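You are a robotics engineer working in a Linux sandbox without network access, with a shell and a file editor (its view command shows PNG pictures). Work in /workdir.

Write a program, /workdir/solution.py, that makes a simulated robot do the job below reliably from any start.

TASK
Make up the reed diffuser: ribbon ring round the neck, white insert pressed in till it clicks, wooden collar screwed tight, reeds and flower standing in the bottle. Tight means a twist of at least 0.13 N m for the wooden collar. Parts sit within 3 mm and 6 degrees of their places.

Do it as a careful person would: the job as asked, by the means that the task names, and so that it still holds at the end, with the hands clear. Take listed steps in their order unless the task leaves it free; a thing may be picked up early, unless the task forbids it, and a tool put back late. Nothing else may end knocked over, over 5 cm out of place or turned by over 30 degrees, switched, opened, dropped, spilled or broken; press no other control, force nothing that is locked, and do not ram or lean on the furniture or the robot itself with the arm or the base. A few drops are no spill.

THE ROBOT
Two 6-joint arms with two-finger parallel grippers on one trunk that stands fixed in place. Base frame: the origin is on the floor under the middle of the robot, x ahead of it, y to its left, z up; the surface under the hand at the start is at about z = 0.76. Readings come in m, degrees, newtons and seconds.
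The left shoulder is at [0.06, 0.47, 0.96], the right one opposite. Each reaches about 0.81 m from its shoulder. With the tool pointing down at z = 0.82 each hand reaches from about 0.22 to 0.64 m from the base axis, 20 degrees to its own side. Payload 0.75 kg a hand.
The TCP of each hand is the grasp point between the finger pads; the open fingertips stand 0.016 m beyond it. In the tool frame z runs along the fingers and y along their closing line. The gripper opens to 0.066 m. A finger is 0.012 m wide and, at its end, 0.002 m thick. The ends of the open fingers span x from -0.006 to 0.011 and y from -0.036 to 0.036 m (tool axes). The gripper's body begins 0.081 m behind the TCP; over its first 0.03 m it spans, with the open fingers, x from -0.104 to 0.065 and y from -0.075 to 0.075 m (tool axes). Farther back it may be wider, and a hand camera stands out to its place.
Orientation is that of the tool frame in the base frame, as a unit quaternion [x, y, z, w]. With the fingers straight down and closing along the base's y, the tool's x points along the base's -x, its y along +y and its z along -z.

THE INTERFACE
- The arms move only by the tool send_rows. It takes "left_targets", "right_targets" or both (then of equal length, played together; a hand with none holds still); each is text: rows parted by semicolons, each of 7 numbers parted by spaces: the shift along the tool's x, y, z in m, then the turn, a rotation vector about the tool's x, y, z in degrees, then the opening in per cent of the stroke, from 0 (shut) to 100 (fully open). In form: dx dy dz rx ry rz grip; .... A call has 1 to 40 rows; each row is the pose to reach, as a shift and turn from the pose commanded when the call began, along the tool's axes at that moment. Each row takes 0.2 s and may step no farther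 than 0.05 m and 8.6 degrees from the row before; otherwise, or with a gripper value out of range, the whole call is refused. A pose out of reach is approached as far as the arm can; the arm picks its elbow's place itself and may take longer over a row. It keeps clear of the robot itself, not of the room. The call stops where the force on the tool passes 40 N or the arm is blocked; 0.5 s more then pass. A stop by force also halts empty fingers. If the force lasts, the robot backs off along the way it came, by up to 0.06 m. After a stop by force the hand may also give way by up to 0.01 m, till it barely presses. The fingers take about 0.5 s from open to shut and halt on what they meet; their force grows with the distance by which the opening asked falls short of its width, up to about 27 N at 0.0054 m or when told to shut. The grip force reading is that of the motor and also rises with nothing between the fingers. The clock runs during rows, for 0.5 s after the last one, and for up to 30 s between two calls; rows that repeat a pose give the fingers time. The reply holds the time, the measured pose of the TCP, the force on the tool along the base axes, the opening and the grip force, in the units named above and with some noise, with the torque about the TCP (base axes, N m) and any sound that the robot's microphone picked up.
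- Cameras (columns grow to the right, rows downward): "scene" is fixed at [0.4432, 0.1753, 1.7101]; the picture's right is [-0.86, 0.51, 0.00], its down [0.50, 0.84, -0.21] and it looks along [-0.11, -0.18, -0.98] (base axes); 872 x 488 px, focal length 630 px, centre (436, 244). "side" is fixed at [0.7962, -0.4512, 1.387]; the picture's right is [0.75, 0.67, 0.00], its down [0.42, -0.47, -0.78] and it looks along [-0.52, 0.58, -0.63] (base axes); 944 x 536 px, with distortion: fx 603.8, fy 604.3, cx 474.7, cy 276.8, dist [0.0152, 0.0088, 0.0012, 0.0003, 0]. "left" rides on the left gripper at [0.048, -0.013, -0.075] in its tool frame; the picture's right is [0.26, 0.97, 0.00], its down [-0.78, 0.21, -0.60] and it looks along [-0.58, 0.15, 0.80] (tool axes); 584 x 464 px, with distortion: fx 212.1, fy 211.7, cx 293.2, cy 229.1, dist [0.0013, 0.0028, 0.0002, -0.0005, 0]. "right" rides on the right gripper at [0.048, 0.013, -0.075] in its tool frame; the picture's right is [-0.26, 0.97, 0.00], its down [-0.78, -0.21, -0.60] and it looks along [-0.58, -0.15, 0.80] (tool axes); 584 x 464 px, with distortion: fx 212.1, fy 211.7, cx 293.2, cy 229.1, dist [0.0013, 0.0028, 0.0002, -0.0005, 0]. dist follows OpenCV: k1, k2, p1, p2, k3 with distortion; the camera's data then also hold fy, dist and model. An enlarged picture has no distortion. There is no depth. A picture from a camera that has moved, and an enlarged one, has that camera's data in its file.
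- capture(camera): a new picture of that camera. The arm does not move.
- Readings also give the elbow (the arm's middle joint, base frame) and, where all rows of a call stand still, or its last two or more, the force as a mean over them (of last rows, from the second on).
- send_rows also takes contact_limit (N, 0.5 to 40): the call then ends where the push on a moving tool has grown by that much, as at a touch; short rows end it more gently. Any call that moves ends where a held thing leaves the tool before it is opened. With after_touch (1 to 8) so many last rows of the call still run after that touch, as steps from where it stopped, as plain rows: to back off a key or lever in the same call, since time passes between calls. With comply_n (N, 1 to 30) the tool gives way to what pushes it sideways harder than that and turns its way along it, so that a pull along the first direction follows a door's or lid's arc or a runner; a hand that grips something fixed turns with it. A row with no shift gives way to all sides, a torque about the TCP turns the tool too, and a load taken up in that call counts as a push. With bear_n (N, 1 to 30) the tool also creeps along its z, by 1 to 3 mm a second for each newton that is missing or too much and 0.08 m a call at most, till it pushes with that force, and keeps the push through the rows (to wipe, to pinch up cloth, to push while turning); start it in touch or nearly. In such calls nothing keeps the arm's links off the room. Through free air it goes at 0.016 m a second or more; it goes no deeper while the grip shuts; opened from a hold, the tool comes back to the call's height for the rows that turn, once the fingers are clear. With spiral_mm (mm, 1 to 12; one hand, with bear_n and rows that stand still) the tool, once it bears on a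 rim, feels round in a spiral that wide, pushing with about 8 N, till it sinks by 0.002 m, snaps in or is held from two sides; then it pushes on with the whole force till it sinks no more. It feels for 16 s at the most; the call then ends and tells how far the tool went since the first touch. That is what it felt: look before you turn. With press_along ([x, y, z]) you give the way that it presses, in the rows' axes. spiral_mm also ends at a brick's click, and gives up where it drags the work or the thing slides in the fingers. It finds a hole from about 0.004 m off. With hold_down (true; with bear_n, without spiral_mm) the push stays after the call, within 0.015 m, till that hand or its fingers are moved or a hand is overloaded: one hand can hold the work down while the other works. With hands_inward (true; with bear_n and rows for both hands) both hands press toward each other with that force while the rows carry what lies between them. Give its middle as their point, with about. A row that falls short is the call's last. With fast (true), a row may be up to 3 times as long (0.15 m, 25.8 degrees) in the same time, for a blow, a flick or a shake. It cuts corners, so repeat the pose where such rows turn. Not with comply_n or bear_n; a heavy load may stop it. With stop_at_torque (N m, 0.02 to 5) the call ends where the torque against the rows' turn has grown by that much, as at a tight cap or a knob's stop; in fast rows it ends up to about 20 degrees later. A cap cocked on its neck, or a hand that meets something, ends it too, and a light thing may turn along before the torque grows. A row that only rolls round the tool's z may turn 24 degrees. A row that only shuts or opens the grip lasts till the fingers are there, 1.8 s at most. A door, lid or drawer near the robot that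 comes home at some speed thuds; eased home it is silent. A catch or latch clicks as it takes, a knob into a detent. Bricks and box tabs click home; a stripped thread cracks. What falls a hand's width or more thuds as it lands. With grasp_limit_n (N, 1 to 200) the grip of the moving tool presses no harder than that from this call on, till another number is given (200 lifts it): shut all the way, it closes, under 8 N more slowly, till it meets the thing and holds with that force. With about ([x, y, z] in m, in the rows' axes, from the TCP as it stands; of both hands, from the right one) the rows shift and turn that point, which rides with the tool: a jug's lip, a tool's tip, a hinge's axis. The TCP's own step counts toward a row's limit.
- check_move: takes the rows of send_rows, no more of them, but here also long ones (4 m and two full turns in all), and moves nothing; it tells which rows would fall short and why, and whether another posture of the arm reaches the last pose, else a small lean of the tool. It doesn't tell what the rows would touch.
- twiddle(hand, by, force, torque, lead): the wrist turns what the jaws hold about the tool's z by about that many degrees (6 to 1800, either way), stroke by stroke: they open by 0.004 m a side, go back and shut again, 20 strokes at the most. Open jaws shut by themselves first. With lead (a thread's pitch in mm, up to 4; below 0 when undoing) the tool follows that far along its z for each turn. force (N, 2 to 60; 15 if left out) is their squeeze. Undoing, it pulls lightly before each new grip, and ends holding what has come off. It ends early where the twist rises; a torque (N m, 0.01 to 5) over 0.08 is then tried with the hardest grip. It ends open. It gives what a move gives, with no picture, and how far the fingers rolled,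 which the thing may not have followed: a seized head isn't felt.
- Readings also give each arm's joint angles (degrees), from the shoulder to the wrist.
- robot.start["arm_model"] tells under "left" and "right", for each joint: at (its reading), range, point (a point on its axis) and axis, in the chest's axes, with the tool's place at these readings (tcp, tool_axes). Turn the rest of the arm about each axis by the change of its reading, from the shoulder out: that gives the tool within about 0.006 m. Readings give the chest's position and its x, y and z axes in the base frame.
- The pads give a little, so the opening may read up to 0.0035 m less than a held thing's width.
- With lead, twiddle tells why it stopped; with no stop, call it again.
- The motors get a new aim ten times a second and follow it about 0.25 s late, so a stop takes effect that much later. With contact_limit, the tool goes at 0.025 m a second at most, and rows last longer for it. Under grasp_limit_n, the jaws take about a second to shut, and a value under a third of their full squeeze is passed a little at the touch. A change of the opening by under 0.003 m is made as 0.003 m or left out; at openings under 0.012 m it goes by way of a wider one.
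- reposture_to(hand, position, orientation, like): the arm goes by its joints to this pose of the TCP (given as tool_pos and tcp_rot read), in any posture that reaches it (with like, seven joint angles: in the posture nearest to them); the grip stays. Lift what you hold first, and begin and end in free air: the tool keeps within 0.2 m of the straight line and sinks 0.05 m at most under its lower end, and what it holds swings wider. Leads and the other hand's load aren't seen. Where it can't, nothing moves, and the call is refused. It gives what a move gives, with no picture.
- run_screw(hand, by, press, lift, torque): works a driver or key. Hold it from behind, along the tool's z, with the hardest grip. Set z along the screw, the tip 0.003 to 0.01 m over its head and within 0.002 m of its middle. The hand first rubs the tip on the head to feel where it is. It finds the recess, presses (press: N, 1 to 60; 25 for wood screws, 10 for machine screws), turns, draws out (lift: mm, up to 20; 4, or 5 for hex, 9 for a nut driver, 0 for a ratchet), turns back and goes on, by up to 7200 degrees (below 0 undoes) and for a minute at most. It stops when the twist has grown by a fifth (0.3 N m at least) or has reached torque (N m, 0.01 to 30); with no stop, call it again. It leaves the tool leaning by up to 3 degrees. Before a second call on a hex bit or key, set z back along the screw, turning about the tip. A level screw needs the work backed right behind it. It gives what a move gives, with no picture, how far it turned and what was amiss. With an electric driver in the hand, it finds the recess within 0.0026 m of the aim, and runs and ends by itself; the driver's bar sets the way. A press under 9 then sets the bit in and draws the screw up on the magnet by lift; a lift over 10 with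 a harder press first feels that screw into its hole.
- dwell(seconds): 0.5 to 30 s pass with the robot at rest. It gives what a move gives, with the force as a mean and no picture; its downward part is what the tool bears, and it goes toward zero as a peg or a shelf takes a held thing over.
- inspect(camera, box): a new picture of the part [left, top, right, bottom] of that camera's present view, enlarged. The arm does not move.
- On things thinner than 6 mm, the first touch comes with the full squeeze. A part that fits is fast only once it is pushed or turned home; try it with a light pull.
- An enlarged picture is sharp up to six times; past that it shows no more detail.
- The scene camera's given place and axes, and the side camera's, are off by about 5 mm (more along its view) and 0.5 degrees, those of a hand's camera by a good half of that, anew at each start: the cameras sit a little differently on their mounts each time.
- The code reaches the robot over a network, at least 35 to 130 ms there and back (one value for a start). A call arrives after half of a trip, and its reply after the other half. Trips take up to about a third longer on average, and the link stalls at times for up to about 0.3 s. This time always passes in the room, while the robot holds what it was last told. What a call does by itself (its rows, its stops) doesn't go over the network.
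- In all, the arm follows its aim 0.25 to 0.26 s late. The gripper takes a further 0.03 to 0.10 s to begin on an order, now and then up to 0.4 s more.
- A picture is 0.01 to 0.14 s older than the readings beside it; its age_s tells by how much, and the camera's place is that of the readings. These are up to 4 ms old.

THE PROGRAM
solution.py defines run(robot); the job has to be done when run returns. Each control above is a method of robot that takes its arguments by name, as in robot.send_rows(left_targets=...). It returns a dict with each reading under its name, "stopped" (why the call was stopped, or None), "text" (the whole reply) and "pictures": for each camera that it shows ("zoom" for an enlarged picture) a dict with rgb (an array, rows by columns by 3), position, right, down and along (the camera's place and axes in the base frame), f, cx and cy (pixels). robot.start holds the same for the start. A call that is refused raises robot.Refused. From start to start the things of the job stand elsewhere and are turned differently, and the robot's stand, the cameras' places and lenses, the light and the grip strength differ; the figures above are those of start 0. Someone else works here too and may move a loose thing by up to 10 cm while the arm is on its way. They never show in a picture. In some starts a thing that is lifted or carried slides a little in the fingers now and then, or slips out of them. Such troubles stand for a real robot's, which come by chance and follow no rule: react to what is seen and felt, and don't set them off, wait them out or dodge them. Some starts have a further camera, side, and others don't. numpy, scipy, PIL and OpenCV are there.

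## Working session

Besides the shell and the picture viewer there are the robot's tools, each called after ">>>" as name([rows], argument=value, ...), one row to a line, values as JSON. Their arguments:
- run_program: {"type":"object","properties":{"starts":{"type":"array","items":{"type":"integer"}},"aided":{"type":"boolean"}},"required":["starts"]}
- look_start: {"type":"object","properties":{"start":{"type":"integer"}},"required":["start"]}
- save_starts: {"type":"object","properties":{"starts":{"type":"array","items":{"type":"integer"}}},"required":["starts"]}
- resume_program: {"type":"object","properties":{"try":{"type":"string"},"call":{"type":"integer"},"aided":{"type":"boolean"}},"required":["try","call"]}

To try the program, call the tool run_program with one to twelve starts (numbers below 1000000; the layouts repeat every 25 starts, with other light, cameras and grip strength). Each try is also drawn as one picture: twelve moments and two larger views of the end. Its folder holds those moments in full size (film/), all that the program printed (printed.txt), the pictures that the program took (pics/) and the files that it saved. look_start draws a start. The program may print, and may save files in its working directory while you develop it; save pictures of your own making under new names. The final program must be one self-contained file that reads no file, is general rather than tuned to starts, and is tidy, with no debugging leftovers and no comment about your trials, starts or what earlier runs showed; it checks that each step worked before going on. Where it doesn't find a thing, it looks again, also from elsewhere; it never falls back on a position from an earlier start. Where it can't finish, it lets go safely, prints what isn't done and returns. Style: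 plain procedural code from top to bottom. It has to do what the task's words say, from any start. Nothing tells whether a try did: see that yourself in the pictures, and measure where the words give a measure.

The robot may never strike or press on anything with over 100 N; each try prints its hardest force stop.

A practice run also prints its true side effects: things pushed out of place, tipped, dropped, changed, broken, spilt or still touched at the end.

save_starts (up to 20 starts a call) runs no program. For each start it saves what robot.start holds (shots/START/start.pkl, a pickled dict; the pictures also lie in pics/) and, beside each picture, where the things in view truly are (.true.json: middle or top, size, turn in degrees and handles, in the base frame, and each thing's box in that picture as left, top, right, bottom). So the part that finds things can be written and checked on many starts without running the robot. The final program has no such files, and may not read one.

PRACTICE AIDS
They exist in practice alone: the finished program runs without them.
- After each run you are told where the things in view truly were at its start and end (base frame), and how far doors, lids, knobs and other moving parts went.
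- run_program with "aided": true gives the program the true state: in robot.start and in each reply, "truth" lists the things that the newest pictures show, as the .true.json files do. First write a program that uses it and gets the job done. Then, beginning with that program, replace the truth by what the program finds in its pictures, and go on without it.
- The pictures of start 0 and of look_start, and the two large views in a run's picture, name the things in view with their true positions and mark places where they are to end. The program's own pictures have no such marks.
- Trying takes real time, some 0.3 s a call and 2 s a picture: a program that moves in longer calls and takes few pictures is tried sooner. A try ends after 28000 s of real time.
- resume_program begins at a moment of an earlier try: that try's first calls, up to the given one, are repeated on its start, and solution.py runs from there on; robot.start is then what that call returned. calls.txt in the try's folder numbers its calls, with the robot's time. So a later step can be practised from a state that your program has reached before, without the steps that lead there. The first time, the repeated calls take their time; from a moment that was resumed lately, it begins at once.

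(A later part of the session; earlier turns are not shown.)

```bash
cd /workdir && cat src/p2_vision.py src/p4_plan.py
```

```text
# ---------------------------------------------------------------- pictures

# Colour channels, on pictures scaled so that the cloth is (1, 1, 1).
LIGHT, GREEN, PINK, YELLOW = np.array([[1 / 3, 1 / 3, 1 / 3], [0, 1, 0], [1, -2, 1], [0.5, 0.5, -1]])


def make_view(picture, eye, axes, white=None):
    """A distortion-free picture, balanced on the cloth, with the camera's place and axes."""
    rgb = picture["rgb"].astype(np.float32)
    focal = np.array([picture["f"], picture.get("fy", picture["f"])])
    centre = np.array([picture["cx"], picture["cy"]]) - 0.5
    if "dist" in picture:
        matrix = np.array([[focal[0], 0, centre[0]], [0, focal[1], centre[1]], [0, 0, 1]])
        rgb = cv2.undistort(rgb, matrix, np.asarray(picture["dist"], float))
    if white is None:
        pixels = rgb[::3, ::3].reshape(-1, 3)
        blue = pixels[:, 2]
        white = np.median(pixels[blue >= 0.7 * np.percentile(blue, 95)], axis=0)
    return Record(image=rgb / white.astype(np.float32), white=white, eye=eye, axes=axes,
                  focal=focal, centre=centre, size=np.array(rgb.shape[1::-1]))


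def project(view, points):
    local = (points - view.eye) @ view.axes
    return local[..., :2] / np.maximum(local[..., 2:], 1e-4) * view.focal + view.centre


def ray(view, pixels):
    flat = (pixels - view.centre) / view.focal
    return unit(np.concatenate([flat, np.ones_like(flat[..., :1])], axis=-1) @ view.axes.T)


def in_view(view, pixels, border=2):
    return np.all((pixels >= border) & (pixels <= view.size - 1 - border), axis=-1)


def sample(image, pixels, outside=0.0):
    """Picture values at an array of pixels of any shape."""
    shape = pixels.shape[:-1]
    grid = np.clip(pixels, -1e4, 1e4).astype(np.float32).reshape(shape[0], -1, 2)
    values = cv2.remap(image, grid, None, cv2.INTER_LINEAR, borderValue=(outside,) * 3)
    return values.reshape(shape + image.shape[2:])


def ramp(value, low, high):
    return np.clip((value - low) / (high - low), 0, 1).astype(np.float32)


def colour_masks(image):
    """How much each pixel looks like each material, from 0 to 1."""
    log = np.log(np.maximum(image, 0) + 0.03)
    red, yellow = log[..., 0] - log[..., 1], log[..., 1] - log[..., 2]
    light = image.mean(axis=-1)
    lit = ramp(light, 0.10, 0.16)
    return Record(
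        light=light,
        ribbon=ramp(red - yellow, 1.0, 1.5) * lit,
        liquid=ramp(red - yellow, 0.25, 0.4) * ramp(red - yellow, 1.5, 1.1) * ramp(yellow, 0.12, 0.04) * lit,
        pine=ramp(yellow, 0.10, 0.2) * ramp(light, 0.42, 0.55) * ramp(red - yellow, 0.1, 0.0),
        walnut=ramp(red + yellow, 0.15, 0.3) * ramp(yellow, -0.02, 0.06) * ramp(light, 0.62, 0.5),
        cloth=ramp(np.hypot(red, yellow), 0.2, 0.12) * ramp(light, 0.4, 0.55),
        white=ramp(np.hypot(red, yellow), 0.16, 0.1) * ramp(light, 0.6, 0.9),
        dark=ramp(light, 0.65, 0.4))


# ---------------------------------------------------------------- finding things roughly

GRID = 0.0015


def table_grid(low=(0.12, -0.48), high=(0.72, 0.48)):
    x, y = np.meshgrid(np.arange(low[0], high[0], GRID), np.arange(low[1], high[1], GRID), indexing="ij")
    return np.stack([x, y, np.zeros_like(x)], axis=-1)


def level_masks(view, grid, z):
    """The colour masks of a view, laid out on the level plane at height z."""
    return colour_masks(sample(view.image, project(view, grid + z * Z), outside=0.0))


def kernel_points(reach):
    steps = np.arange(-round(reach / GRID), round(reach / GRID) + 1) * GRID
    return np.stack(np.meshgrid(steps, steps, indexing="ij"), axis=-1)


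def mean_under(mask, kernel):
    kernel = kernel.astype(np.float32)
    return cv2.filter2D(mask, -1, kernel / kernel.sum(), borderType=cv2.BORDER_CONSTANT)


def band(mask, inner, outer):
    """Mean of a mask over the annulus round each place."""
    radius = norm(kernel_points(outer))
    return mean_under(mask, (radius >= inner) & (radius <= outer))


def peaks(score, least, count):
    """Indices of the best separate maxima of a score map."""
    score, found = score.copy(), []
    while len(found) < count and score.max() > least:
        i, j = np.unravel_index(np.argmax(score), score.shape)
        found.append((i, j))
        score[max(i - 12, 0):i + 13, max(j - 12, 0):j + 13] = -1
    return found


def spot(view, name, grid, base=TABLE):
    """Likely poses of a thing that stands on the plane at height base, best first."""
    yaw = np.zeros(grid.shape[:2])
    if name == "ring":
        m = level_masks(view, grid, base + 0.005).ribbon
        score = band(m, 0.015, 0.0195) - band(m, 0, 0.008) - band(m, 0.028, 0.034)
    elif name == "insert":
        m = level_masks(view, grid, base + 0.013)
        rim = band(m.white, 0.008, 0.012)
        hole = band(m.light, 0, 0.005) / np.maximum(band(m.light, 0.008, 0.012), 0.1)
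        score = rim ** 2 * ramp(hole, 0.9, 0.45) * (1 - band(m.dark, 0.017, 0.024))
    elif name == "collar":
        m = level_masks(view, grid, base + 0.024)
        score = band(m.pine, 0.011, 0.018) * band(m.dark, 0, 0.007) - band(m.pine, 0.032, 0.038)
    elif name == "bottle":
        masks = [level_masks(view, grid, base + z).liquid for z in (0.02, 0.04, 0.06)]
        score = np.mean([band(m, 0, 0.018) - band(m, 0.034, 0.044) for m in masks], axis=0)
    else:
        m = level_masks(view, grid, base + 0.8 * BLOCK[2])
        yaws, scores = np.arange(0, 180, 7.5), []
        for a in yaws:
            beyond = np.max(np.abs(kernel_points(0.095) @ turn(2, a)[:2, :2]) - BLOCK[:2] / 2, axis=-1)
            scores.append(mean_under(m.walnut, beyond < 0) * mean_under(m.cloth, (beyond > 0.004) & (beyond < 0.016)))
        score, yaw = np.max(scores, axis=0), yaws[np.argmax(scores, axis=0)]
    return [Record(name=name, place=grid[k] + base * Z, axes=turn(2, yaw[k]), score=float(score[k]))
            for k in peaks(score, 0.2, 3)]


# ---------------------------------------------------------------- fitting outlines

def crosses(eye, points, cylinders, reach):
    """Whether the sight lines to the points, up to reach times as far, pass through a cylinder."""
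    d = points - eye
    a, b = np.maximum(np.sum(d[:, :2] ** 2, axis=1), 1e-12), d[:, :2] @ eye[:2]
    dz = np.where(np.abs(d[:, 2]) < 1e-9, 1e-9, d[:, 2])
    hit = np.zeros(len(points), bool)
    for radius, bottom, top in cylinders:
        root = b * b - a * (eye[:2] @ eye[:2] - (radius - 3e-5) ** 2)
        half = np.sqrt(np.maximum(root, 0))
        t0, t1 = (bottom + 3e-5 - eye[2]) / dz, (top - 3e-5 - eye[2]) / dz
        enter = np.maximum((-b - half) / a, np.minimum(t0, t1))
        leave = np.minimum(np.minimum((half - b) / a, np.maximum(t0, t1)), reach)
        hit |= (root > 0) & (enter < leave) & (leave > 0)
    return hit


def contour(points, tangents, inward, channel, least, full, either=False):
    """Edge points that are higher in a colour channel on their inward side (or on either), by least to full."""
    rows = np.ones((len(points), 1))
    return np.hstack([points, rows * tangents, rows * inward, rows * channel, rows * least, rows * full, rows * either])


def round_edge(points, sign, *colour):
    out = unit(points * [1, 1, 0])
    return contour(points, np.cross(Z, out), -sign * out, *colour)


def silhouette(eye, cylinders, *colour):
    """The outline of a stack of cylinders against what lies behind it."""
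    parts = []
    for radius, bottom, top in cylinders:
        for z in (bottom, top):
            rim = circle(radius, z, 96)
            rim = rim[~crosses(eye, rim, cylinders, np.inf)]
            parts.append(round_edge(rim, 1, *colour))
        if norm(eye[:2]) > radius * 1.02:
            spread = np.degrees(np.arccos(radius / norm(eye[:2])))
            for side in (-1, 1):
                out = turn(2, heading(eye) + side * spread)[:, 0]
                count = max(int((top - bottom) / 0.002), 3)
                edge = line(radius * out + bottom * Z, radius * out + top * Z, count)[1:-1]
                parts.append(contour(edge[~crosses(eye, edge, cylinders, np.inf)], Z, -out, *colour))
    return np.vstack(parts)


def near_side(eye, rim, least=0.0):
    return rim[unit(rim[:, :2]) @ unit(eye[:2]) > least]


def through(eye, rim, z, radius):
    """The points of a rim whose sight lines pass inside the circle of that radius at height z."""
    t = (z - eye[2]) / (rim[:, 2:] - eye[2])
    return rim[norm((eye + t * (rim - eye))[:, :2]) < radius]


def outline(name, eye):
    """The edges of a thing that show from an eye, both in the thing's own frame."""
    if name == "block":
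        return block_outline(eye)
    stack, top = STACK[name], STACK[name][-1][2]
    if name == "bottle":
        edges = silhouette(eye, stack, -GREEN, 0.025, 0.10)
        return edges[(edges[:, 2] < SHOULDER + 1e-4) | (edges[:, 2] > MOUTH - 1e-4)]
    hole = HOLE[name]
    if name == "ring":
        upper, lower = circle(hole, top - 0.001), circle(hole, 0.001)
        inner = np.vstack([through(eye, upper, 0.001, hole), through(eye, lower, top - 0.001, hole)])
        return np.vstack([silhouette(eye, stack, PINK, 0.12, 0.4), round_edge(inner, -1, PINK, 0.12, 0.4)])
    if name == "collar":
        mouth = circle(hole, top - 0.0015)
        mouth = through(eye, mouth, top, hole + 0.0015)
        return np.vstack([silhouette(eye, stack, YELLOW, 0.04, 0.2), round_edge(mouth, -1, LIGHT, 0.1, 0.6)])
    mouth = near_side(eye, through(eye, circle(hole, top - 0.001), top, hole + 0.001), -0.2)
    return np.vstack([round_edge(circle(0.0128, top, 96), 1, LIGHT, 0.03, 0.6), round_edge(mouth, -1, LIGHT, 0.1, 0.8)])


def shaded_outline(name, eye):
    """The edges of the white insert in the shade of a hand, where it may be lighter or darker than what is behind."""
    colour, hole = (GREEN, 0.04, 0.25, True), HOLE[name]
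    upper, lower = circle(hole, 0.0117, 96), circle(hole, 0.0, 96)
    inner = np.vstack([through(eye, upper, 0.0, hole), through(eye, lower, 0.0117, hole)])
    return np.vstack([silhouette(eye, STACK[name], *colour), round_edge(inner, -1, *colour)])


def rim_outline(name, eye):
    """The bottle's body and the whole rim of its mouth, which shows from close by."""
    body = outline(name, eye)
    return np.vstack([body[body[:, 2] < SHOULDER + 1e-4], round_edge(circle(0.0128, MOUTH, 120), 1, GREEN, 0.03, 0.15, True)])


def block_outline(eye):
    half, middle, parts = BLOCK / 2, BLOCK[2] / 2 * Z, []
    for k in range(3):
        i, j = (k + 1) % 3, (k + 2) % 3
        for si in (-1, 1):
            for sj in (-1, 1):
                offset = si * half[i] * np.eye(3)[i] + sj * half[j] * np.eye(3)[j]
                facing = (eye - middle - offset)[[i, j]] * [si, sj] > 0
                if facing[0] != facing[1]:
                    along = 0.92 * half[k] * np.eye(3)[k]
                    edge = line(middle + offset - along, middle + offset + along, int(BLOCK[k] / 0.003))
                    parts.append(contour(edge, np.eye(3)[k], -unit(offset), -LIGHT, 0.12, 1.0))
    return np.vstack(parts)


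def find_edges(view, points, tangents, inward, colours, reach, coarse):
    """Look across each contour point for its edge: normals, offsets in pixels, and which were found."""
    pixels = project(view, points)
    along = unit(project(view, points + 1e-4 * tangents) - pixels)
    normal = along[:, ::-1] * [1, -1]
    normal *= np.sign(np.sum(normal * (project(view, points + 1e-4 * inward) - pixels), axis=1))[:, None]
    steps = np.arange(-reach - 4, reach + 4.01, 0.5)
    strip = pixels[:, None, None] + steps[:, None, None] * normal[:, None, None] \
        + np.array([-1.0, 0, 1])[:, None] * along[:, None, None]
    rgb = sample(view.image, strip).mean(axis=2)
    value = np.einsum("nsc,nc->ns", rgb, colours[:, :3])
    least, full, either = colours[:, 3], colours[:, 4:5], colours[:, 5:] > 0
    if coarse:
        value = np.where(either, value, np.minimum(value, value.min(axis=1, keepdims=True) + 1.5 * full))
    slope = gaussian_filter1d(value, 1.8, axis=1, order=1) * 6
    slope = np.where(either, np.abs(slope), slope)
    crest = (slope >= np.roll(slope, 1, axis=1)) & (slope >= np.roll(slope, -1, axis=1)) & (np.abs(steps) <= reach)
    merit = crest * np.minimum(slope, full) * np.exp(-0.5 * (steps / reach) ** 2)
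    best, rows = np.clip(np.argmax(merit, axis=1), 7, len(steps) - 8), np.arange(len(points))
    a, b, c = slope[rows, best - 1], slope[rows, best], slope[rows, best + 1]
    offset = steps[best] + 0.25 * np.clip((c - a) / np.maximum(2 * b - a - c, 1e-9), -1, 1)
    light = rgb.mean(axis=2)
    black = (light < 0.33) & (np.ptp(rgb, axis=2) < 0.08)
    brighter = colours[:, :3].sum(axis=1)
    hidden = np.where(brighter < -0.5, light[rows, best - 7] < 0.45,
                      black[rows, best - 7] & (brighter < 0.5) | black[rows, best + 7] & (colours[:, 0] > 0))
    usable = in_view(view, pixels, 5) & ~hidden
    return normal, offset, usable & crest[rows, best] & (b > 0.6 * least), usable


def fit(view, thing, reach=0.004, slack=(0.02, 0.02, 0.02), lean=5.0, edges_of=None, hidden=None):
    """Refine a thing's pose until its outline lies on the picture's edges.

    The pose may move by about slack and lean. The result tells which share of the visible
    outline was matched, and how sharply the picture fixes the pose.
    """
    place, axes = thing.place.copy(), thing.axes.copy()
    prior = np.diag(1 / np.r_[slack, np.radians([lean, lean, 10.0 if thing.name == "block" else 0.01])] ** 2)
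    result = Record(**{**vars(thing), "match": 0.0, "count": 0})
    for share in (1, 1, 0.6, 0.35, 0.2, 0, 0):
        edges = (edges_of or outline)(thing.name, (view.eye - place) @ axes)
        points = place + edges[:, :3] @ axes.T
        if hidden is not None:
            keep = ~hidden(points)
            edges, points = edges[keep], points[keep]
        if len(points) < 12:
            return result
        scale = view.focal[0] / np.median(norm(points - view.eye))
        width = max(round(share * reach * scale), 2)
        normal, offset, found, usable = find_edges(
            view, points, edges[:, 3:6] @ axes.T, edges[:, 6:9] @ axes.T, edges[:, 9:], width, share > 0.3)
        if found.sum() < 12:
            return result
        pixels = project(view, points)
        moves = [np.broadcast_to(e, points.shape) for e in np.eye(3)] + [np.cross(e, points - place) for e in axes.T]
        jacobian = np.stack([np.sum((project(view, points + 1e-5 * m) - pixels) * normal, axis=1) for m in moves], 1) / 1e-5
        gone = np.r_[place - thing.place, Rotation.from_matrix(thing.axes.T @ axes).as_rotvec()]
        step = np.zeros(6)
        for spread in np.array([1, 0.6, 0.4, 0.25, 0.25]) * max(width, 2.5):
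            weight = found / (1 + ((offset - jacobian @ step) / spread) ** 2) ** 2 / max(1.5, width / 2) ** 2
            sharp = jacobian.T @ (weight[:, None] * jacobian)
            step = np.linalg.solve(sharp + prior, jacobian.T @ (weight * offset) - prior @ gone)
        place, axes = place + step[:3], axes @ spin(step[3:])
    good = found & (np.abs(offset - jacobian @ step) < max(1.0, 0.00025 * scale))
    vars(result).update(place=place, axes=axes, match=good.sum() / max(usable.sum(), 0.5 * len(points)),
                        count=int(good.sum()), sharp=sharp)
    result.debug = (pixels, pixels + offset[:, None] * normal, good, usable, edges)  #DBG
    return result



# ---------------------------------------------------------------- keeping clear

# Everything is modelled as beads: rows of x, y, z and radius.
BENCH_FRONT, BENCH_TOP = 0.185, 0.84


def beads(points, radius):
    points = np.atleast_2d(points)
    return np.c_[points, np.broadcast_to(radius, len(points))]


def box_beads(low, high, radius):
    inset = 0.75 * radius
    spans = [np.linspace(a + inset, b - inset, int((b - a - 2 * inset) / (1.4 * radius)) + 2) for a, b in zip(low, high)]
    return beads(np.stack(np.meshgrid(*spans), axis=-1).reshape(-1, 3), radius)


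def placed(shape, place, axes):
    return np.c_[place + shape[:, :3] @ axes.T, shape[:, 3]]


GRIPPER_BODY = np.vstack([
    box_beads([-0.033, -0.075, -0.122], [0.029, 0.075, -0.083], 0.016),
    beads([[x, y, z] for x, z in ((-0.100, -0.115), (-0.076, -0.127), (-0.050, -0.124)) for y in (-0.009, 0.009)], 0.017),
    beads([[0.053, y, -0.084] for y in (-0.013, 0.013)], 0.013),
    beads(line(-0.145 * Z, -0.205 * Z, 3), 0.042)])
# A finger's sections along the tool's z: z, least and most x, thickness.
FINGER = [(0.0135, -0.006, 0.006, 0.004), (0.008, -0.007, 0.008, 0.006), (0.001, -0.009, 0.011, 0.009),
          (-0.009, -0.013, 0.015, 0.014), (-0.022, -0.018, 0.020, 0.020), (-0.040, -0.025, 0.027, 0.028),
          (-0.064, -0.028, 0.030, 0.032)]
SHAPES = {
    "ring": np.vstack([beads(circle(0.017, 0.0045, 14), 0.005), beads(BOW[1::4], 0.006)]),
    "insert": np.vstack([beads(circle(0.008, 0.008, 8), 0.006), beads(circle(0.006, 0.005, 6), 0.006)]),
    "collar": np.vstack([beads(circle(0.013, z, 10), 0.008) for z in (0.006, 0.018)]),
    "bottle": np.vstack([beads(line(0.018 * Z, 0.076 * Z, 6), 0.0255), beads(line(0.095 * Z, 0.110 * Z, 3), 0.015)]),
    "block": box_beads(-BLOCK / 2 * [1, 1, 0], BLOCK * [0.5, 0.5, 1], 0.015),
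    "reed": beads(line(0 * Z, REED * Z, 22), 0.003),
    "flower": np.vstack([beads(line(0 * Z, STEM * Z, 22), 0.003), beads((STEM + HEAD / 2) * Z, 0.022)]),
    "bag": beads(line(0.07 * Z, 0.27 * Z, 6), 0.075),
}


def finger_beads(opening):
    return np.array([(x, side * (opening + thick) / 2, z, thick / 2) for z, least, most, thick in FINGER for side in (-1, 1)
                     for x in np.linspace(least + thick / 2, most - thick / 2, 3)])


def hand_beads(opening, load=None):
    shape = [finger_beads(opening), GRIPPER_BODY]
    if load is not None:
        shape.append(placed(SHAPES[load.name], load.place, load.axes))
    return np.vstack(shape)


def arm_beads(arm, joints, hand):
    """Bead centres of the whole arm for a batch of postures, and their radii."""
    elbow, wrist, place, axes = links(arm, joints)
    shares = np.linspace(0, 1, 7)[:, None]
    centres = np.concatenate([place[:, None] + hand[:, :3] @ np.swapaxes(axes, 1, 2),
                              wrist[:, None] + shares * (elbow - wrist)[:, None],
                              elbow[:, None] + shares[1:4] * (arm.shoulder - elbow)[:, None]], axis=1)
    return centres, np.r_[hand[:, 3], np.full(10, 0.045)]


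def arm_now(arm, joints=None):
    joints = arm.joints if joints is None else joints
    centres, radii = arm_beads(arm, joints[None], hand_beads(arm.opening, arm.load))
    return np.c_[centres[0], radii]


def other_arm(cell, arm):
    return cell.arms[arm is cell.arms[0]]


def thing_beads(things):
    return np.vstack([placed(SHAPES[thing.name], thing.place, thing.axes) for thing in things] + [beads(-Z, 0)])


def obstacles(cell, arm, but=(), other=True):
    """The beads of all things that an arm has to keep clear of, with the other arm's if asked."""
    shapes = [thing_beads([thing for key, thing in cell.things.items() if key not in but])]
    return np.vstack(shapes + ([arm_now(other_arm(cell, arm))] if other else []))


def clearance(arm, joints, hand, avoid, spare=0.0, table=True):
    """The least gap between the arm and the room for each posture; the fingers may be spare nearer the table."""
    gaps = np.full(len(joints), -1.0)
    usable = np.flatnonzero(range_left(joints) > -8)
    for first in range(0, len(usable), 60):
        batch = usable[first:first + 60]
        centres, radii = arm_beads(arm, joints[batch], hand)
        flat, others = (centres.reshape(-1, 3) - arm.shoulder).astype(np.float32), (avoid[:, :3] - arm.shoulder).astype(np.float32)
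        squares = np.sum(flat ** 2, axis=1)[:, None] + np.sum(others ** 2, axis=1) - 2 * flat @ others.T
        things = (np.sqrt(np.abs(squares)) - avoid[:, 3].astype(np.float32)).min(axis=1).reshape(len(batch), -1)
        top = centres[..., 2] - TABLE + spare * np.r_[hand[:, 2] > -0.03, np.zeros(10)] + (not table)
        bench = np.maximum(centres[..., 0] - BENCH_FRONT, centres[..., 2] - BENCH_TOP)
        gaps[batch] = (np.minimum(np.minimum(things, top), bench) - radii).min(axis=1)
    return gaps


def path_is_clear(arm, corners, hand, avoid, margin, end_gaps):
    """Whether a joint path keeps the margin, or nearly the gaps that its ends have."""
    path = np.vstack([line(a, b, int(np.abs(b - a).max() / 2) + 2) for a, b in zip(corners, corners[1:])])
    along = np.r_[0, np.cumsum(norm(np.diff(links(arm, path)[2], axis=0)))]
    needed = np.minimum(margin, np.minimum(end_gaps[0] + 0.15 * along, end_gaps[1] + 0.15 * (along[-1] - along))) - 0.003
    return all(np.all(clearance(arm, path[k::4], hand, avoid) >= needed[k::4]) for k in (2, 0, 1, 3))


def travel(cell, arm, goal, margin=0.03, pace=1.0, but=()):
    """Move to a posture along a clear path: straight in the joints if it can be, else by raised corners."""
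    hand, avoid = hand_beads(arm.opening, arm.load), obstacles(cell, arm, but)
    end_gaps = clearance(arm, np.array([arm.aim, goal]), hand, avoid)
    if arm.adrift and end_gaps[0] > 0.025:
        anchor(cell, arm)
    ends = np.array([arm.aim, goal])
    for attempt in range(150):
        corners = ends
        if attempt:
            size = min(6 + 1.5 * attempt, 60)
            change = size * (RAISE * cell.random.uniform(0, 1, (2, 1)) + cell.random.normal(0, min(0.03 * attempt, 0.4), (2, 6)))
            corners = np.insert(ends, 1, np.clip(ends + change, LOWEST, HIGHEST), axis=0)
        if path_is_clear(arm, corners, hand, avoid, margin * (1 - attempt / 400), end_gaps):
            for index in (2, 1)[:len(corners) - 2]:
                shorter = np.delete(corners, index, axis=0)
                if path_is_clear(arm, shorter, hand, avoid, margin, end_gaps):
                    corners = shorter
            dbg("   travel", arm.side, attempt, len(corners), np.round(goal), np.round(end_gaps, 3))  #DBG
            return follow(cell, arm, paced(arm, corners, pace))
    raise RuntimeError(f"the {arm.side} arm finds no clear path")


def rest_posture(arm):
    return joints_for(arm, np.array([0.33, 1.06 * arm.shoulder[1], 1.12]), tool_axes(0, 20))


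def park(cell, arm):
    if np.abs(arm.aim - rest_posture(arm)).max() > 8:
        travel(cell, arm, rest_posture(arm))
```

```bash
cd /workdir && cat src/p5_map.py src/p6_parts.py src/p7_hold.py
```

```text
# ---------------------------------------------------------------- looking, and calibrating by what is seen

SCENE_ERRORS = np.array([0.005, 0.005, 0.008, 0.008, 0.008, 0.008])
GOOD_MATCH = {"ring": 0.6, "insert": 0.75, "collar": 0.7, "bottle": 0.5, "block": 0.45}
LANDMARKS = ("ring", "insert", "collar", "bottle")


def scene_pose(cell, errors):
    eye, axes = camera_frame(cell.cameras["scene"])
    return eye + errors[:3], spin(errors[3:]) @ axes


def lens(cell, arm, pose=None):
    """The geometry of a hand's camera, or with no arm the scene camera's, without a picture."""
    picture = cell.cameras[arm.side if arm else "scene"]
    eye, axes = camera_on_tool(arm, *(pose or tool_pose(arm)), arm.errors) if arm else scene_pose(cell, cell.scene_errors)
    return Record(eye=eye, axes=axes, focal=np.full(2, picture["f"]), centre=np.array([picture["cx"], picture["cy"]]),
                  size=np.array(picture["rgb"].shape[1::-1]))


def look(cell, arm=None, points=None, spare=0.0):
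    """A view from a hand's camera or the scene camera, enlarged to show some points if they are given."""
    camera, wide = arm.side if arm else "scene", lens(cell, arm)
    box = None
    if points is not None:
        points = np.atleast_2d(points)
        pixels = np.clip(project(wide, points), 0, wide.size)
        half = np.ptp(pixels, axis=0) / 2 + spare * wide.focal / norm(points - wide.eye).min()
        half = wide.size * np.clip(np.max(half / wide.size), 1 / 12, 0.5)
        middle = np.clip((pixels.min(axis=0) + pixels.max(axis=0)) / 2, half, wide.size - half)
        box = [int(round(value)) for value in np.r_[middle - half, middle + half]] if half[0] < 0.45 * wide.size[0] else None
    if box:
        picture = cell.robot.inspect(camera=camera, box=box)["pictures"]["zoom"]
    else:
        picture = cell.robot.capture(camera=camera)["pictures"][camera]
    if arm:
        eye, axes = camera_frame(picture)
        arm.read_axes = axes @ arm.mount[1].T
        arm.read_place = eye - arm.read_axes @ arm.mount[0]
        wide = lens(cell, arm)
    view = make_view(picture, wide.eye, wide.axes)
    view.arm = arm
    view.screens = np.vstack([placed(finger_beads(each.opening), *tool_pose(each)) if each is arm else arm_now(each)
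                              for each in cell.arms])
    dbg_look(cell, view)  #DBG
    return view


def behind(eye, points, screens):
    """Whether beads lie between the eye and each point."""
    sight, centres = points - eye, screens[:, :3] - eye
    along = unit(sight) @ centres.T
    hit = (norm(centres) ** 2 - along ** 2 < screens[:, 3] ** 2) & (along > 0) & (along < norm(sight)[:, None] + 0.002)
    return hit.any(axis=1)


def refit(cell, view, thing, screens=(), **options):
    """Fit a thing in a view, leaving out what the arms and the given things hide."""
    screens = np.vstack([view.screens, thing_beads(screens)])
    found = fit(view, thing, hidden=lambda points: behind(view.eye, points, screens), **options)
    found.good = found.match >= GOOD_MATCH[thing.name] and found.count >= 25
    dbg_fit(cell, view, found)  #DBG
    return found


def others_than(cell, name):
    held = [carried(arm) for arm in cell.arms if arm.load is not None]
    return [thing for thing in list(cell.things.values()) + held if thing.name not in (name, "bag", "reed", "flower")]


def face_bow(view, ring):
    """Turn a fitted ring so that its bow lies on its -y side."""
    yaws = np.arange(0, 360, 5)
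    bows = BOW @ np.swapaxes(turn(2, yaws), 1, 2)
    shown = ~crosses((view.eye - ring.place) @ ring.axes, bows.reshape(-1, 3), [(0.021, 0, 0.009)], np.inf)
    rgb = sample(view.image, project(view, ring.place + bows @ ring.axes.T))
    pink = ramp(rgb @ PINK / np.maximum(rgb[..., 1], 0.1), 0.15, 0.5) - 0.3
    ring.axes = ring.axes @ turn(2, yaws[np.argmax(np.sum(pink * shown.reshape(pink.shape), axis=1))])
    return ring


def locate(cell, view, name, near, radius, lean=1.0):
    """A thing's pose on the table within radius of a place, or None."""
    size = radius + (0.09 if name == "block" else 0.045)
    screens = others_than(cell, name) if lean < 2 else ()
    for guess in spot(view, name, table_grid(near[:2] - size, near[:2] + size)):
        if np.abs(guess.place - near)[:2].max() < radius:
            found = refit(cell, view, guess, screens, reach=0.006, lean=lean)
            if found.count:
                found = refit(cell, view, Record(name=name, place=found.place, axes=turn(2, heading(found.axes[:, 0]))),
                              screens, reach=0.0025, lean=lean)
            if found.good and abs(found.place[2] - TABLE) < 0.02 + 0.1 * norm(found.place - view.eye):
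                return face_bow(view, found) if name == "ring" else found
    return None


def on_table(view, found):
    """A fitted thing, set upright and slid along its line of sight to stand on the table."""
    middle = 0.5 * (BLOCK[2] if found.name == "block" else STACK[found.name][-1][2])
    sight = found.place + middle * found.axes[:, 2] - view.eye
    place = view.eye + sight * (TABLE + middle - view.eye[2]) / sight[2] - middle * Z
    return Record(name=found.name, place=place, axes=turn(2, heading(found.axes[:, 0])))


def add_sighting(cell, view, found, thing):
    """Keep where a camera saw the middle of a thing, for the calibration."""
    middle = 0.5 * STACK[thing.name][-1][2]
    local = (found.place + middle * found.axes[:, 2] - view.eye) @ view.axes
    pixel = norm(local) / view.focal[0]
    deep = norm(local) * (0.004 + 0.6 * pixel / (2 * STACK[thing.name][0][0]))
    spread = np.eye(3) * (0.0005 ** 2 + (0.4 * pixel) ** 2) + np.outer(unit(local), unit(local)) * deep ** 2
    arm = view.arm
    cell.sightings.append(Record(arm=arm, thing=thing, middle=middle, local=local,
                                 weight=np.linalg.cholesky(np.linalg.inv(spread * (4 if thing.name == "bottle" else 1))).T,
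                                 reading=(arm.joints, arm.read_place, arm.read_axes) if arm else None))


def calibrate(cell):
    """Find the errors of the arms and cameras, and the places of things, that agree best with all sightings."""
    things = list({id(seen.thing): seen.thing for seen in cell.sightings}.values())
    spreads = np.r_[ARM_ERRORS, ARM_ERRORS, SCENE_ERRORS]
    groups = []
    for index, arm in enumerate(cell.arms + [None]):
        own = [seen for seen in cell.sightings if seen.arm is arm]
        if own:
            groups.append(Record(
                arm=arm, errors=slice(index * len(ARM_ERRORS), (index + 1) * len(ARM_ERRORS)),
                which=[[id(thing) for thing in things].index(id(seen.thing)) for seen in own],
                height=np.array([seen.thing.place[2] + seen.middle for seen in own]),
                local=np.array([seen.local for seen in own]), weight=np.array([seen.weight for seen in own]),
                reading=[np.array(part) for part in zip(*[seen.reading for seen in own])] if arm else None))

    def misfit(values):
        errors, places = values[:len(spreads)] * spreads, values[len(spreads):].reshape(-1, 2) * 0.01
        parts = [values[:len(spreads)]]
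        for group in groups:
            own = errors[group.errors]
            eye, axes = camera_on_tool(group.arm, *true_frame(group.arm, *group.reading, own), own) if group.arm \
                else scene_pose(cell, own)
            local = ((np.c_[places[group.which], group.height] - eye)[:, None] @ axes)[:, 0]
            off = (group.weight @ (local - group.local)[..., None])[..., 0]
            size = np.maximum(norm(off), 1e-6)[:, None]
            parts.append((off / size * np.sqrt(np.log1p((size / softness) ** 2)) * softness).ravel())
        return np.concatenate(parts)

    values = np.r_[np.r_[cell.arms[0].errors, cell.arms[1].errors, cell.scene_errors] / spreads,
                   np.ravel([thing.place[:2] for thing in things]) / 0.01]
    for softness in (12, 2.5):
        values = least_squares(misfit, values, max_nfev=12).x
    errors = values[:len(spreads)] * spreads
    cell.arms[0].errors, cell.arms[1].errors, cell.scene_errors = np.split(errors, [len(ARM_ERRORS), 2 * len(ARM_ERRORS)])
    for thing, place in zip(things, values[len(spreads):].reshape(-1, 2) * 0.01):
        thing.place = np.r_[place, thing.place[2]]
    dbg_calibration(cell, misfit(values)[len(spreads):].reshape(-1, 3))  #DBG


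def set_thing(cell, thing):
    """Put a thing on the map. A block comes with a reed in every hole that may still hold one."""
    cell.things[thing.name] = thing
    if thing.name == "block":
        for index in cell.full_holes:
            cell.things[index] = Record(name="reed", place=thing.place + thing.axes @ REED_HOLES[index] + 0.004 * Z, axes=np.eye(3))


def note_bag(cell, view):
    """The gift bag is the one tall thing near the work; its teal bow gives it away."""
    pixels = project(view, cell.bag_grid)
    rgb = sample(view.image, pixels)
    cell.bag_votes += [(rgb[..., 2] > 1.5 * rgb[..., 0] + 0.08) & (rgb[..., 1] > 1.3 * rgb[..., 0]), in_view(view, pixels)]
    score = cv2.blur(cell.bag_votes[0] / (cell.bag_votes[1] + 0.5), (7, 7))
    if score.max() > 0.2:
        place = cell.bag_grid.reshape(-1, 3)[np.argmax(score)]
        cell.things["bag"] = Record(name="bag", place=np.array([place[0] + 0.03, place[1], TABLE]), axes=np.eye(3))


def survey(cell, names):
    """Look for things from the scene camera and map them; gives the names of those that it doesn't find."""
    view, missing = look(cell), []
    for name in names:
        known = cell.things.pop(name, None)
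        found = None
        for guess in spot(view, name, table_grid()):
            close = look(cell, None, guess.place + [0 * Z, 0.1 * Z * (name == "bottle")], 0.09 if name == "block" else 0.05)
            found = locate(cell, close, name, guess.place, 0.012, lean=2.0)
            if found:
                break
        if found:
            thing = on_table(close, found)
            if known and name in LANDMARKS and norm(thing.place - known.place) < 0.004:
                thing = known
            elif name in LANDMARKS:
                add_sighting(cell, close, found, thing)
            set_thing(cell, thing)
        else:
            missing.append(name)
    return missing


def viewpoints(cell, arm, targets, count):
    """Postures high over the table, as unlike each other as can be, from which a hand's camera sees the targets."""
    random, tries = cell.random, 1500
    place = np.c_[random.uniform(0.2, 0.48, tries), targets[:, 1].mean() + random.uniform(-0.3, 0.3, tries),
                  random.uniform(1.0, 1.14, tries)]
    over = random.random(tries) < 0.4
    axes = tool_axes(heading(place - arm.shoulder) + random.uniform(-45, 45, tries),
                     np.where(over, random.uniform(25, 85, tries), random.uniform(0, 40, tries)),
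                     180 * over + random.uniform(-80, 80, tries))
    joints = joints_for(arm, place, axes)
    joints = joints[(range_left(joints) > 4) & (np.abs(joints[:, 3]) < 90)][:400]
    hand = hand_beads(arm.opening, arm.load)
    centres, _ = arm_beads(arm, joints, hand)
    joints = joints[(clearance(arm, joints, hand, obstacles(cell, arm)) > 0.055) & (centres[..., 0].max(axis=1) < 0.56)]
    seen = []
    for pose in zip(*links(arm, joints)[2:]):
        view = lens(cell, arm, pose)
        free = ~behind(view.eye, targets, placed(finger_beads(arm.opening) + [0, 0, 0, 0.008], *pose))
        seen.append(np.sum(free & in_view(view, project(view, targets), 50) & (ray(view, project(view, targets))[:, 2] < -0.55)))
    joints = joints[np.array(seen) >= min(np.percentile(seen, 70), 3)]
    scale = np.array([2, 2, 2, 1, 1.5, 0.6])
    chosen = [joints[np.argmin(norm((joints - arm.joints) * scale))]]
    while len(chosen) < count:
        chosen.append(joints[np.argmax(norm((joints[:, None] - np.array(chosen)) * scale).min(axis=1))])
    return sorted(chosen, key=lambda posture: posture[5])


def calibrate_arm(cell, arm):
    """Look at the mapped parts from several postures and learn where this arm and its camera truly are."""
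    names = [name for name in LANDMARKS if name in cell.things]
    for joints in viewpoints(cell, arm, np.array([cell.things[name].place for name in names]), 7):
        travel(cell, arm, joints, margin=0.05)
        view = look(cell, arm)
        note_bag(cell, view)
        for name in names:
            thing = cell.things[name]
            if in_view(view, project(view, thing.place), 15):
                found = locate(cell, view, name, thing.place, 0.06, lean=3.0)
                if found:
                    add_sighting(cell, view, found, thing)
        calibrate(cell)
    park(cell, arm)


def make_cell(robot):
    grid = table_grid((0.45, -0.45), (0.85, 0.45))[::6, ::6] + 0.99 * Z
    return Record(robot=robot, cameras=robot.start["pictures"], arms=[make_arm(robot.start, side) for side in ("left", "right")],
                  random=np.random.default_rng(0), things={}, sightings=[], scene_errors=np.zeros(6),
                  full_holes=list(range(len(REED_HOLES))), bag_grid=grid, bag_votes=np.zeros((2,) + grid.shape[:2]))


def get_ready(cell):
    """Clear the scene camera's view, map the table and calibrate both arms."""
    for arm in cell.arms:
        slide(cell, arm, max(1.12 - arm.read_place[2], 0) * Z, 0.03)
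        travel(cell, arm, rest_posture(arm))
    note_bag(cell, look(cell))
    survey(cell, LANDMARKS + ("block",))
    for arm in cell.arms:
        calibrate_arm(cell, arm)


# ---------------------------------------------------------------- taking and setting down the round parts

# How each part is held: its width, the grip force, the height on it where the pads' middle line
# crosses its axis, and the height of the fingers' lowest corner.
GRASP = {"ring": Record(width=0.040, force=12, height=0.007, floor=0.002),
         "insert": Record(width=0.026, force=200, height=0.012, floor=0.005),
         "collar": Record(width=0.039, force=200, height=0.016, floor=0.006),
         "bottle": Record(width=0.026, force=200, height=0.111, floor=0.103)}
BEARINGS = np.arange(0, 360, 15.0)
ON_BOTTLE = ("bottle", "ring", "insert", "collar")


def grip_point(name, lean):
    """The point of the tool that goes to a part's axis."""
    grasp, lean = GRASP[name], np.radians(lean)
    return (FINGERTIP - (grasp.height - grasp.floor - 0.006 * np.sin(lean)) / np.cos(lean)) * Z


def raised(arm, joints, height):
    """The posture in which the shoulder alone has lifted the TCP by a height."""
    return landing(arm, joints, 0 * Z, links(arm, joints)[2][2] + height)


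def merits(cell, arm, point, place, axes, hand, but=(), spare=0.03):
    """For each way to turn the tool: the posture that has its point at place, and from 0 to 1 how well it suits."""
    joints = joints_for(arm, place - axes @ point, axes)
    merit = np.minimum(range_left(joints) / 6, range_left(joints + 10 * RAISE) / 2)
    avoid = obstacles(cell, arm, but, other=False)
    for rise in (0, 3, 6, 9):
        able = merit > 0
        gap = clearance(arm, joints[able] + rise * RAISE, hand, avoid, spare)
        merit[able] = np.minimum(merit[able], (gap - 0.002) / 0.016)
    return joints, np.minimum(merit, 1)


def awkwardness(joints):
    return 0.0015 * np.abs(joints[..., 3]) + 0.0005 * np.abs(joints[..., 5])


def best_pose(cell, arm, point, place, axes, hand, but=(), allowed=True):
    joints, merit = merits(cell, arm, point, place, axes, hand, but)
    score = np.where((merit > 0) & allowed, 1 + merit - awkwardness(joints), -9)
    best = np.argmax(score)
    return Record(arm=arm, point=point, axes=axes[best], joints=joints[best], score=score[best])


def plan_carry(cell, name, goal, but=()):
    """The best hand and lean to take a part and to hold it over a goal; None if no hand can do both."""
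    thing, grasp, plans = cell.things[name], GRASP[name], []
    hand = hand_beads(min(grasp.width + 0.022, STROKE))
    for lean in (0, 10, 20, 30, 40, 50):
        axes, point = tool_axes(BEARINGS, lean), grip_point(name, lean)
        beside_bow = np.abs(axes[:, :, 1] @ thing.axes[:, 1]) < 0.55 if name == "ring" else True
        for arm in cell.arms:
            plan = best_pose(cell, arm, point, thing.place + grasp.height * Z, axes, hand, (name,), beside_bow)
            if plan.score > 0:
                plan.score = min(plan.score, best_pose(cell, arm, point, goal + grasp.height * Z, axes, hand, (name,) + but).score)
                plan.score -= 0.008 * lean
                plans.append(plan)
    plans = [plan for plan in plans if plan.score > 0]
    return max(plans, key=lambda plan: plan.score, default=None)


def go_over(cell, arm, joints, height):
    """Bring a hand to stand some height over a posture, with the other arm out of the way."""
    park(cell, other_arm(cell, arm))
    travel(cell, arm, raised(arm, joints, height))


def look_at_part(cell, arm, name):
    """Measure a part on the table with a hand's camera; gives how far it is from where it was thought to be."""
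    thing = cell.things[name]
    top = STACK[name][-1][2] * Z
    for spare, radius in ((0.04, 0.012), (0.5, 0.12)):
        view = look(cell, arm, thing.place + [0 * top, top], spare)
        found = locate(cell, view, name, thing.place, radius)
        if found:
            set_thing(cell, on_table(view, found))
            return norm(cell.things[name].place - thing.place)
    raise RuntimeError(f"the {name} isn't where it was")


def holding(arm):
    width = GRASP[arm.load.name].width
    return width - 0.006 < arm.opening < width + 0.004


def take(cell, name, plan):
    """Grasp a part that stands on the table, and lift it."""
    arm, grasp = plan.arm, GRASP[name]
    set_grip(cell, arm, grasp.width + 0.022)
    go_over(cell, arm, plan.joints, 0.06)
    if look_at_part(cell, arm, name) > 0.01:
        raise RuntimeError(f"the {name} has been moved")
    for height in (0.03, 0):
        place = cell.things[name].place + grasp.height * Z
        line_up(cell, arm, plan.point, place, plan.axes, 0.0012)
        if not lower(cell, arm, plan.point, place[2] + height, 0.004 if height else 0.0012):
            raise RuntimeError(f"the hand doesn't get down to the {name}")
        if not height:
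            break
        if look_at_part(cell, arm, name) > 0.005:
            raise RuntimeError(f"the {name} has been moved")
    dbg("   at grasp", (point_at(arm, exact_joints(arm), plan.point) - place) * 1000, place)  #DBG
    set_grip(cell, arm, 0, grasp.force)
    hold(arm, cell.things.pop(name))
    arm.load.place[1] -= (arm.load.place + grasp.height * arm.load.axes[:, 2])[1]
    dbg("   opening", arm.opening)  #DBG
    if not holding(arm):
        raise RuntimeError(f"the hand missed the {name}")
    lift(cell, arm, 0.05)


def lift(cell, arm, height):
    joints = exact_joints(arm)
    shift_joints(cell, arm, raised(arm, joints, height + 0.015) - joints, 0.6)


def measure_load(cell, arm, view=None):
    """See how a hand holds its part."""
    thing = carried(arm)
    view = view or look(cell, arm, thing.place + [0 * Z, STACK[thing.name][-1][2] * thing.axes[:, 2]], 0.7 * GRASP[thing.name].width)
    edges_of = shaded_outline if thing.name == "insert" else outline
    found = refit(cell, view, thing, reach=0.003, slack=(0.004,) * 3, lean=8.0, edges_of=edges_of)
    if found.count:
        found = refit(cell, view, found, reach=0.001, slack=(0.002,) * 3, lean=4.0, edges_of=edges_of)
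    dbg("   load", found.match, (found.place - thing.place) * 1000, found.axes[:2, 2] * 57.3)  #DBG
    if not holding(arm) or not found.good:
        raise RuntimeError(f"the {thing.name} has slipped in the fingers")
    hold(arm, found)


def measure_bottle(cell, arm):
    """Measure the bottle closely, from a hand that is over it."""
    bottle = cell.things["bottle"]
    view = look(cell, arm, bottle.place + [0.06 * Z, (MOUTH + 0.01) * Z], 0.03)
    screens = others_than(cell, "bottle")
    found = refit(cell, view, bottle, screens, reach=0.002, slack=(0.002, 0.002, 0.001), lean=0.3, edges_of=rim_outline)
    if found.count:
        found = refit(cell, view, found, screens, reach=0.0007, slack=(0.002,) * 3, lean=0.3, edges_of=rim_outline)
    dbg("   bottle", found.match, (found.place + MOUTH * found.axes[:, 2] - bottle.place - MOUTH * Z) * 1000, found.axes[:2, 2] * 57.3)  #DBG
    if not found.good:
        raise RuntimeError("the bottle isn't where it was")
    return view, found.place + MOUTH * found.axes[:, 2]


def upright(arm):
    """The ways to turn a tool so that its load stands upright."""
    level = swing(arm.load.axes[:, 2], -Z)
    return turn(2, BEARINGS) @ turn(1, 180) @ level


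def over_neck(cell, arm, tolerance):
    """Bring the part in a hand just over the bottle's mouth, lined up with it. Gives the mouth's place."""
    name = arm.load.name
    mouth = cell.things["bottle"].place + MOUTH * Z
    plan = best_pose(cell, arm, arm.load.place, mouth, upright(arm), hand_beads(STROKE), ("bottle", "ring", "insert"))
    if plan.score < 0:
        raise RuntimeError(f"the hand can't hold the {name} over the bottle")
    go_over(cell, arm, plan.joints, 0.055)
    look_at_part(cell, arm, "bottle")
    for height in (0.025, 0.008, None):
        view, mouth = measure_bottle(cell, arm)
        measure_load(cell, arm)
        axes = swing(plan.axes @ arm.load.axes[:, 2], Z) @ plan.axes
        line_up(cell, arm, arm.load.place, mouth, axes, 0.001 if height else tolerance)
        if height:
            lower(cell, arm, arm.load.place, mouth[2] + height, 0.003)
    return mouth


def release(cell, arm, width):
    set_grip(cell, arm, width)
    cell.things[arm.load.name], arm.load = carried(arm), None


# ---------------------------------------------------------------- holding the bottle for the other hand

HOLD_POINT = 0.005 * Z
# Side grasps on the bottle's body: the tool's lean and roll, and the height of the grasp.
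HOLDS = [(70, 180, 0.078), (65, 180, 0.068), (60, 180, 0.057), (80, 0, 0.064), (72, 0, 0.050)]


def hold_plans(cell, arm, place):
    """The ways in which an arm can come in from the side and hold a bottle that stands at a place."""
    lean, roll, height, bearing = np.array([hold + (bearing,) for hold in HOLDS for bearing in np.arange(0, 360, 10)]).T
    axes, hand = tool_axes(bearing, lean, roll), hand_beads(STROKE)
    grasp = place + height[:, None] * Z - axes @ HOLD_POINT
    avoid = obstacles(cell, arm, ON_BOTTLE, other=False)
    merit, postures = np.ones(len(axes)), []
    for back, up in ((0, 0), (0.03, 0.02), (0.06, 0.02)):
        joints = joints_for(arm, grasp - back * turn(2, bearing)[..., 0] + up * Z, axes)
        merit = np.minimum(merit, range_left(joints) / 6)
        able = merit > 0
        merit[able] = np.minimum(merit[able], (clearance(arm, joints[able], hand, avoid, table=False) - 0.004) / 0.016)
        postures.append(joints)
    return [Record(arm=arm, axes=axes[k], height=height[k], joints=postures[0][k], entry=postures[2][k],
                   merit=merit[k] - awkwardness(postures[0][k])) for k in np.flatnonzero(merit > 0)]


def gaps_to_holder(arm, joints, hand, holding):
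    holder = holding.arm
    centres, radii = arm_beads(holder, holding.joints[None], hand_beads(0.048))
    return clearance(arm, joints, hand, np.c_[centres[0], radii], table=False)


def plan_screwing(cell, arm, place):
    """How a hand can turn the collar of a bottle at a place while the other holds it; None if it can't."""
    point, hand = 0.006 * Z, hand_beads(0.050)
    axes = tool_axes(BEARINGS, 0)
    joints, merit = merits(cell, arm, point, place + 0.122 * Z, axes, hand, ON_BOTTLE)
    order = np.argsort(joints[:, 5] * arm.mirror[5])
    joints, merit, axes, best = joints[order], merit[order], axes[order], None
    if merit.max() <= 0:
        return None
    for holding in hold_plans(cell, other_arm(cell, arm), place):
        both = np.minimum(merit, (gaps_to_holder(arm, joints, hand, holding) - 0.002) / 0.012)
        strokes = np.lib.stride_tricks.sliding_window_view(both, 7).min(axis=1)
        k = np.argmax(strokes)
        score = min(strokes[k], 1) + holding.merit
        if strokes[k] > 0 and (best is None or score > best.score):
            best = Record(arm=arm, holding=holding, joints=joints[k], axes=axes[k], score=score, stroke=strokes[k])
    return best


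def hold_bottle(cell, holding):
    """Come in from the side and take hold of the bottle's body."""
    arm, bottle = holding.arm, cell.things["bottle"]
    set_grip(cell, arm, STROKE)
    travel(cell, arm, holding.entry)
    found = refit(cell, look(cell, arm), bottle, others_than(cell, "bottle"), reach=0.008, lean=1.0)
    found = refit(cell, look(cell, arm), found, others_than(cell, "bottle"), reach=0.002, lean=1.0)
    dbg("   side view", found.match, (found.place - bottle.place) * 1000)  #DBG
    if not found.good or norm(found.place - bottle.place) > 0.012:
        raise RuntimeError("the bottle isn't where it was")
    place = np.r_[found.place[:2], TABLE + holding.height]
    slide(cell, arm, place + 0.015 * Z - point_at(arm, exact_joints(arm), HOLD_POINT))
    line_up(cell, arm, HOLD_POINT, place, holding.axes, 0.002, skew=0.8)
    lower(cell, arm, HOLD_POINT, place[2], 0.003)
    set_grip(cell, arm, 0)
    dbg("   hold", arm.opening, (point_at(arm, exact_joints(arm), HOLD_POINT) - place) * 1000, tool_pose(arm)[1][2, 1] * 57.3)  #DBG
    if not 0.042 < arm.opening < 0.051:
        raise RuntimeError("the hand missed the bottle")
```

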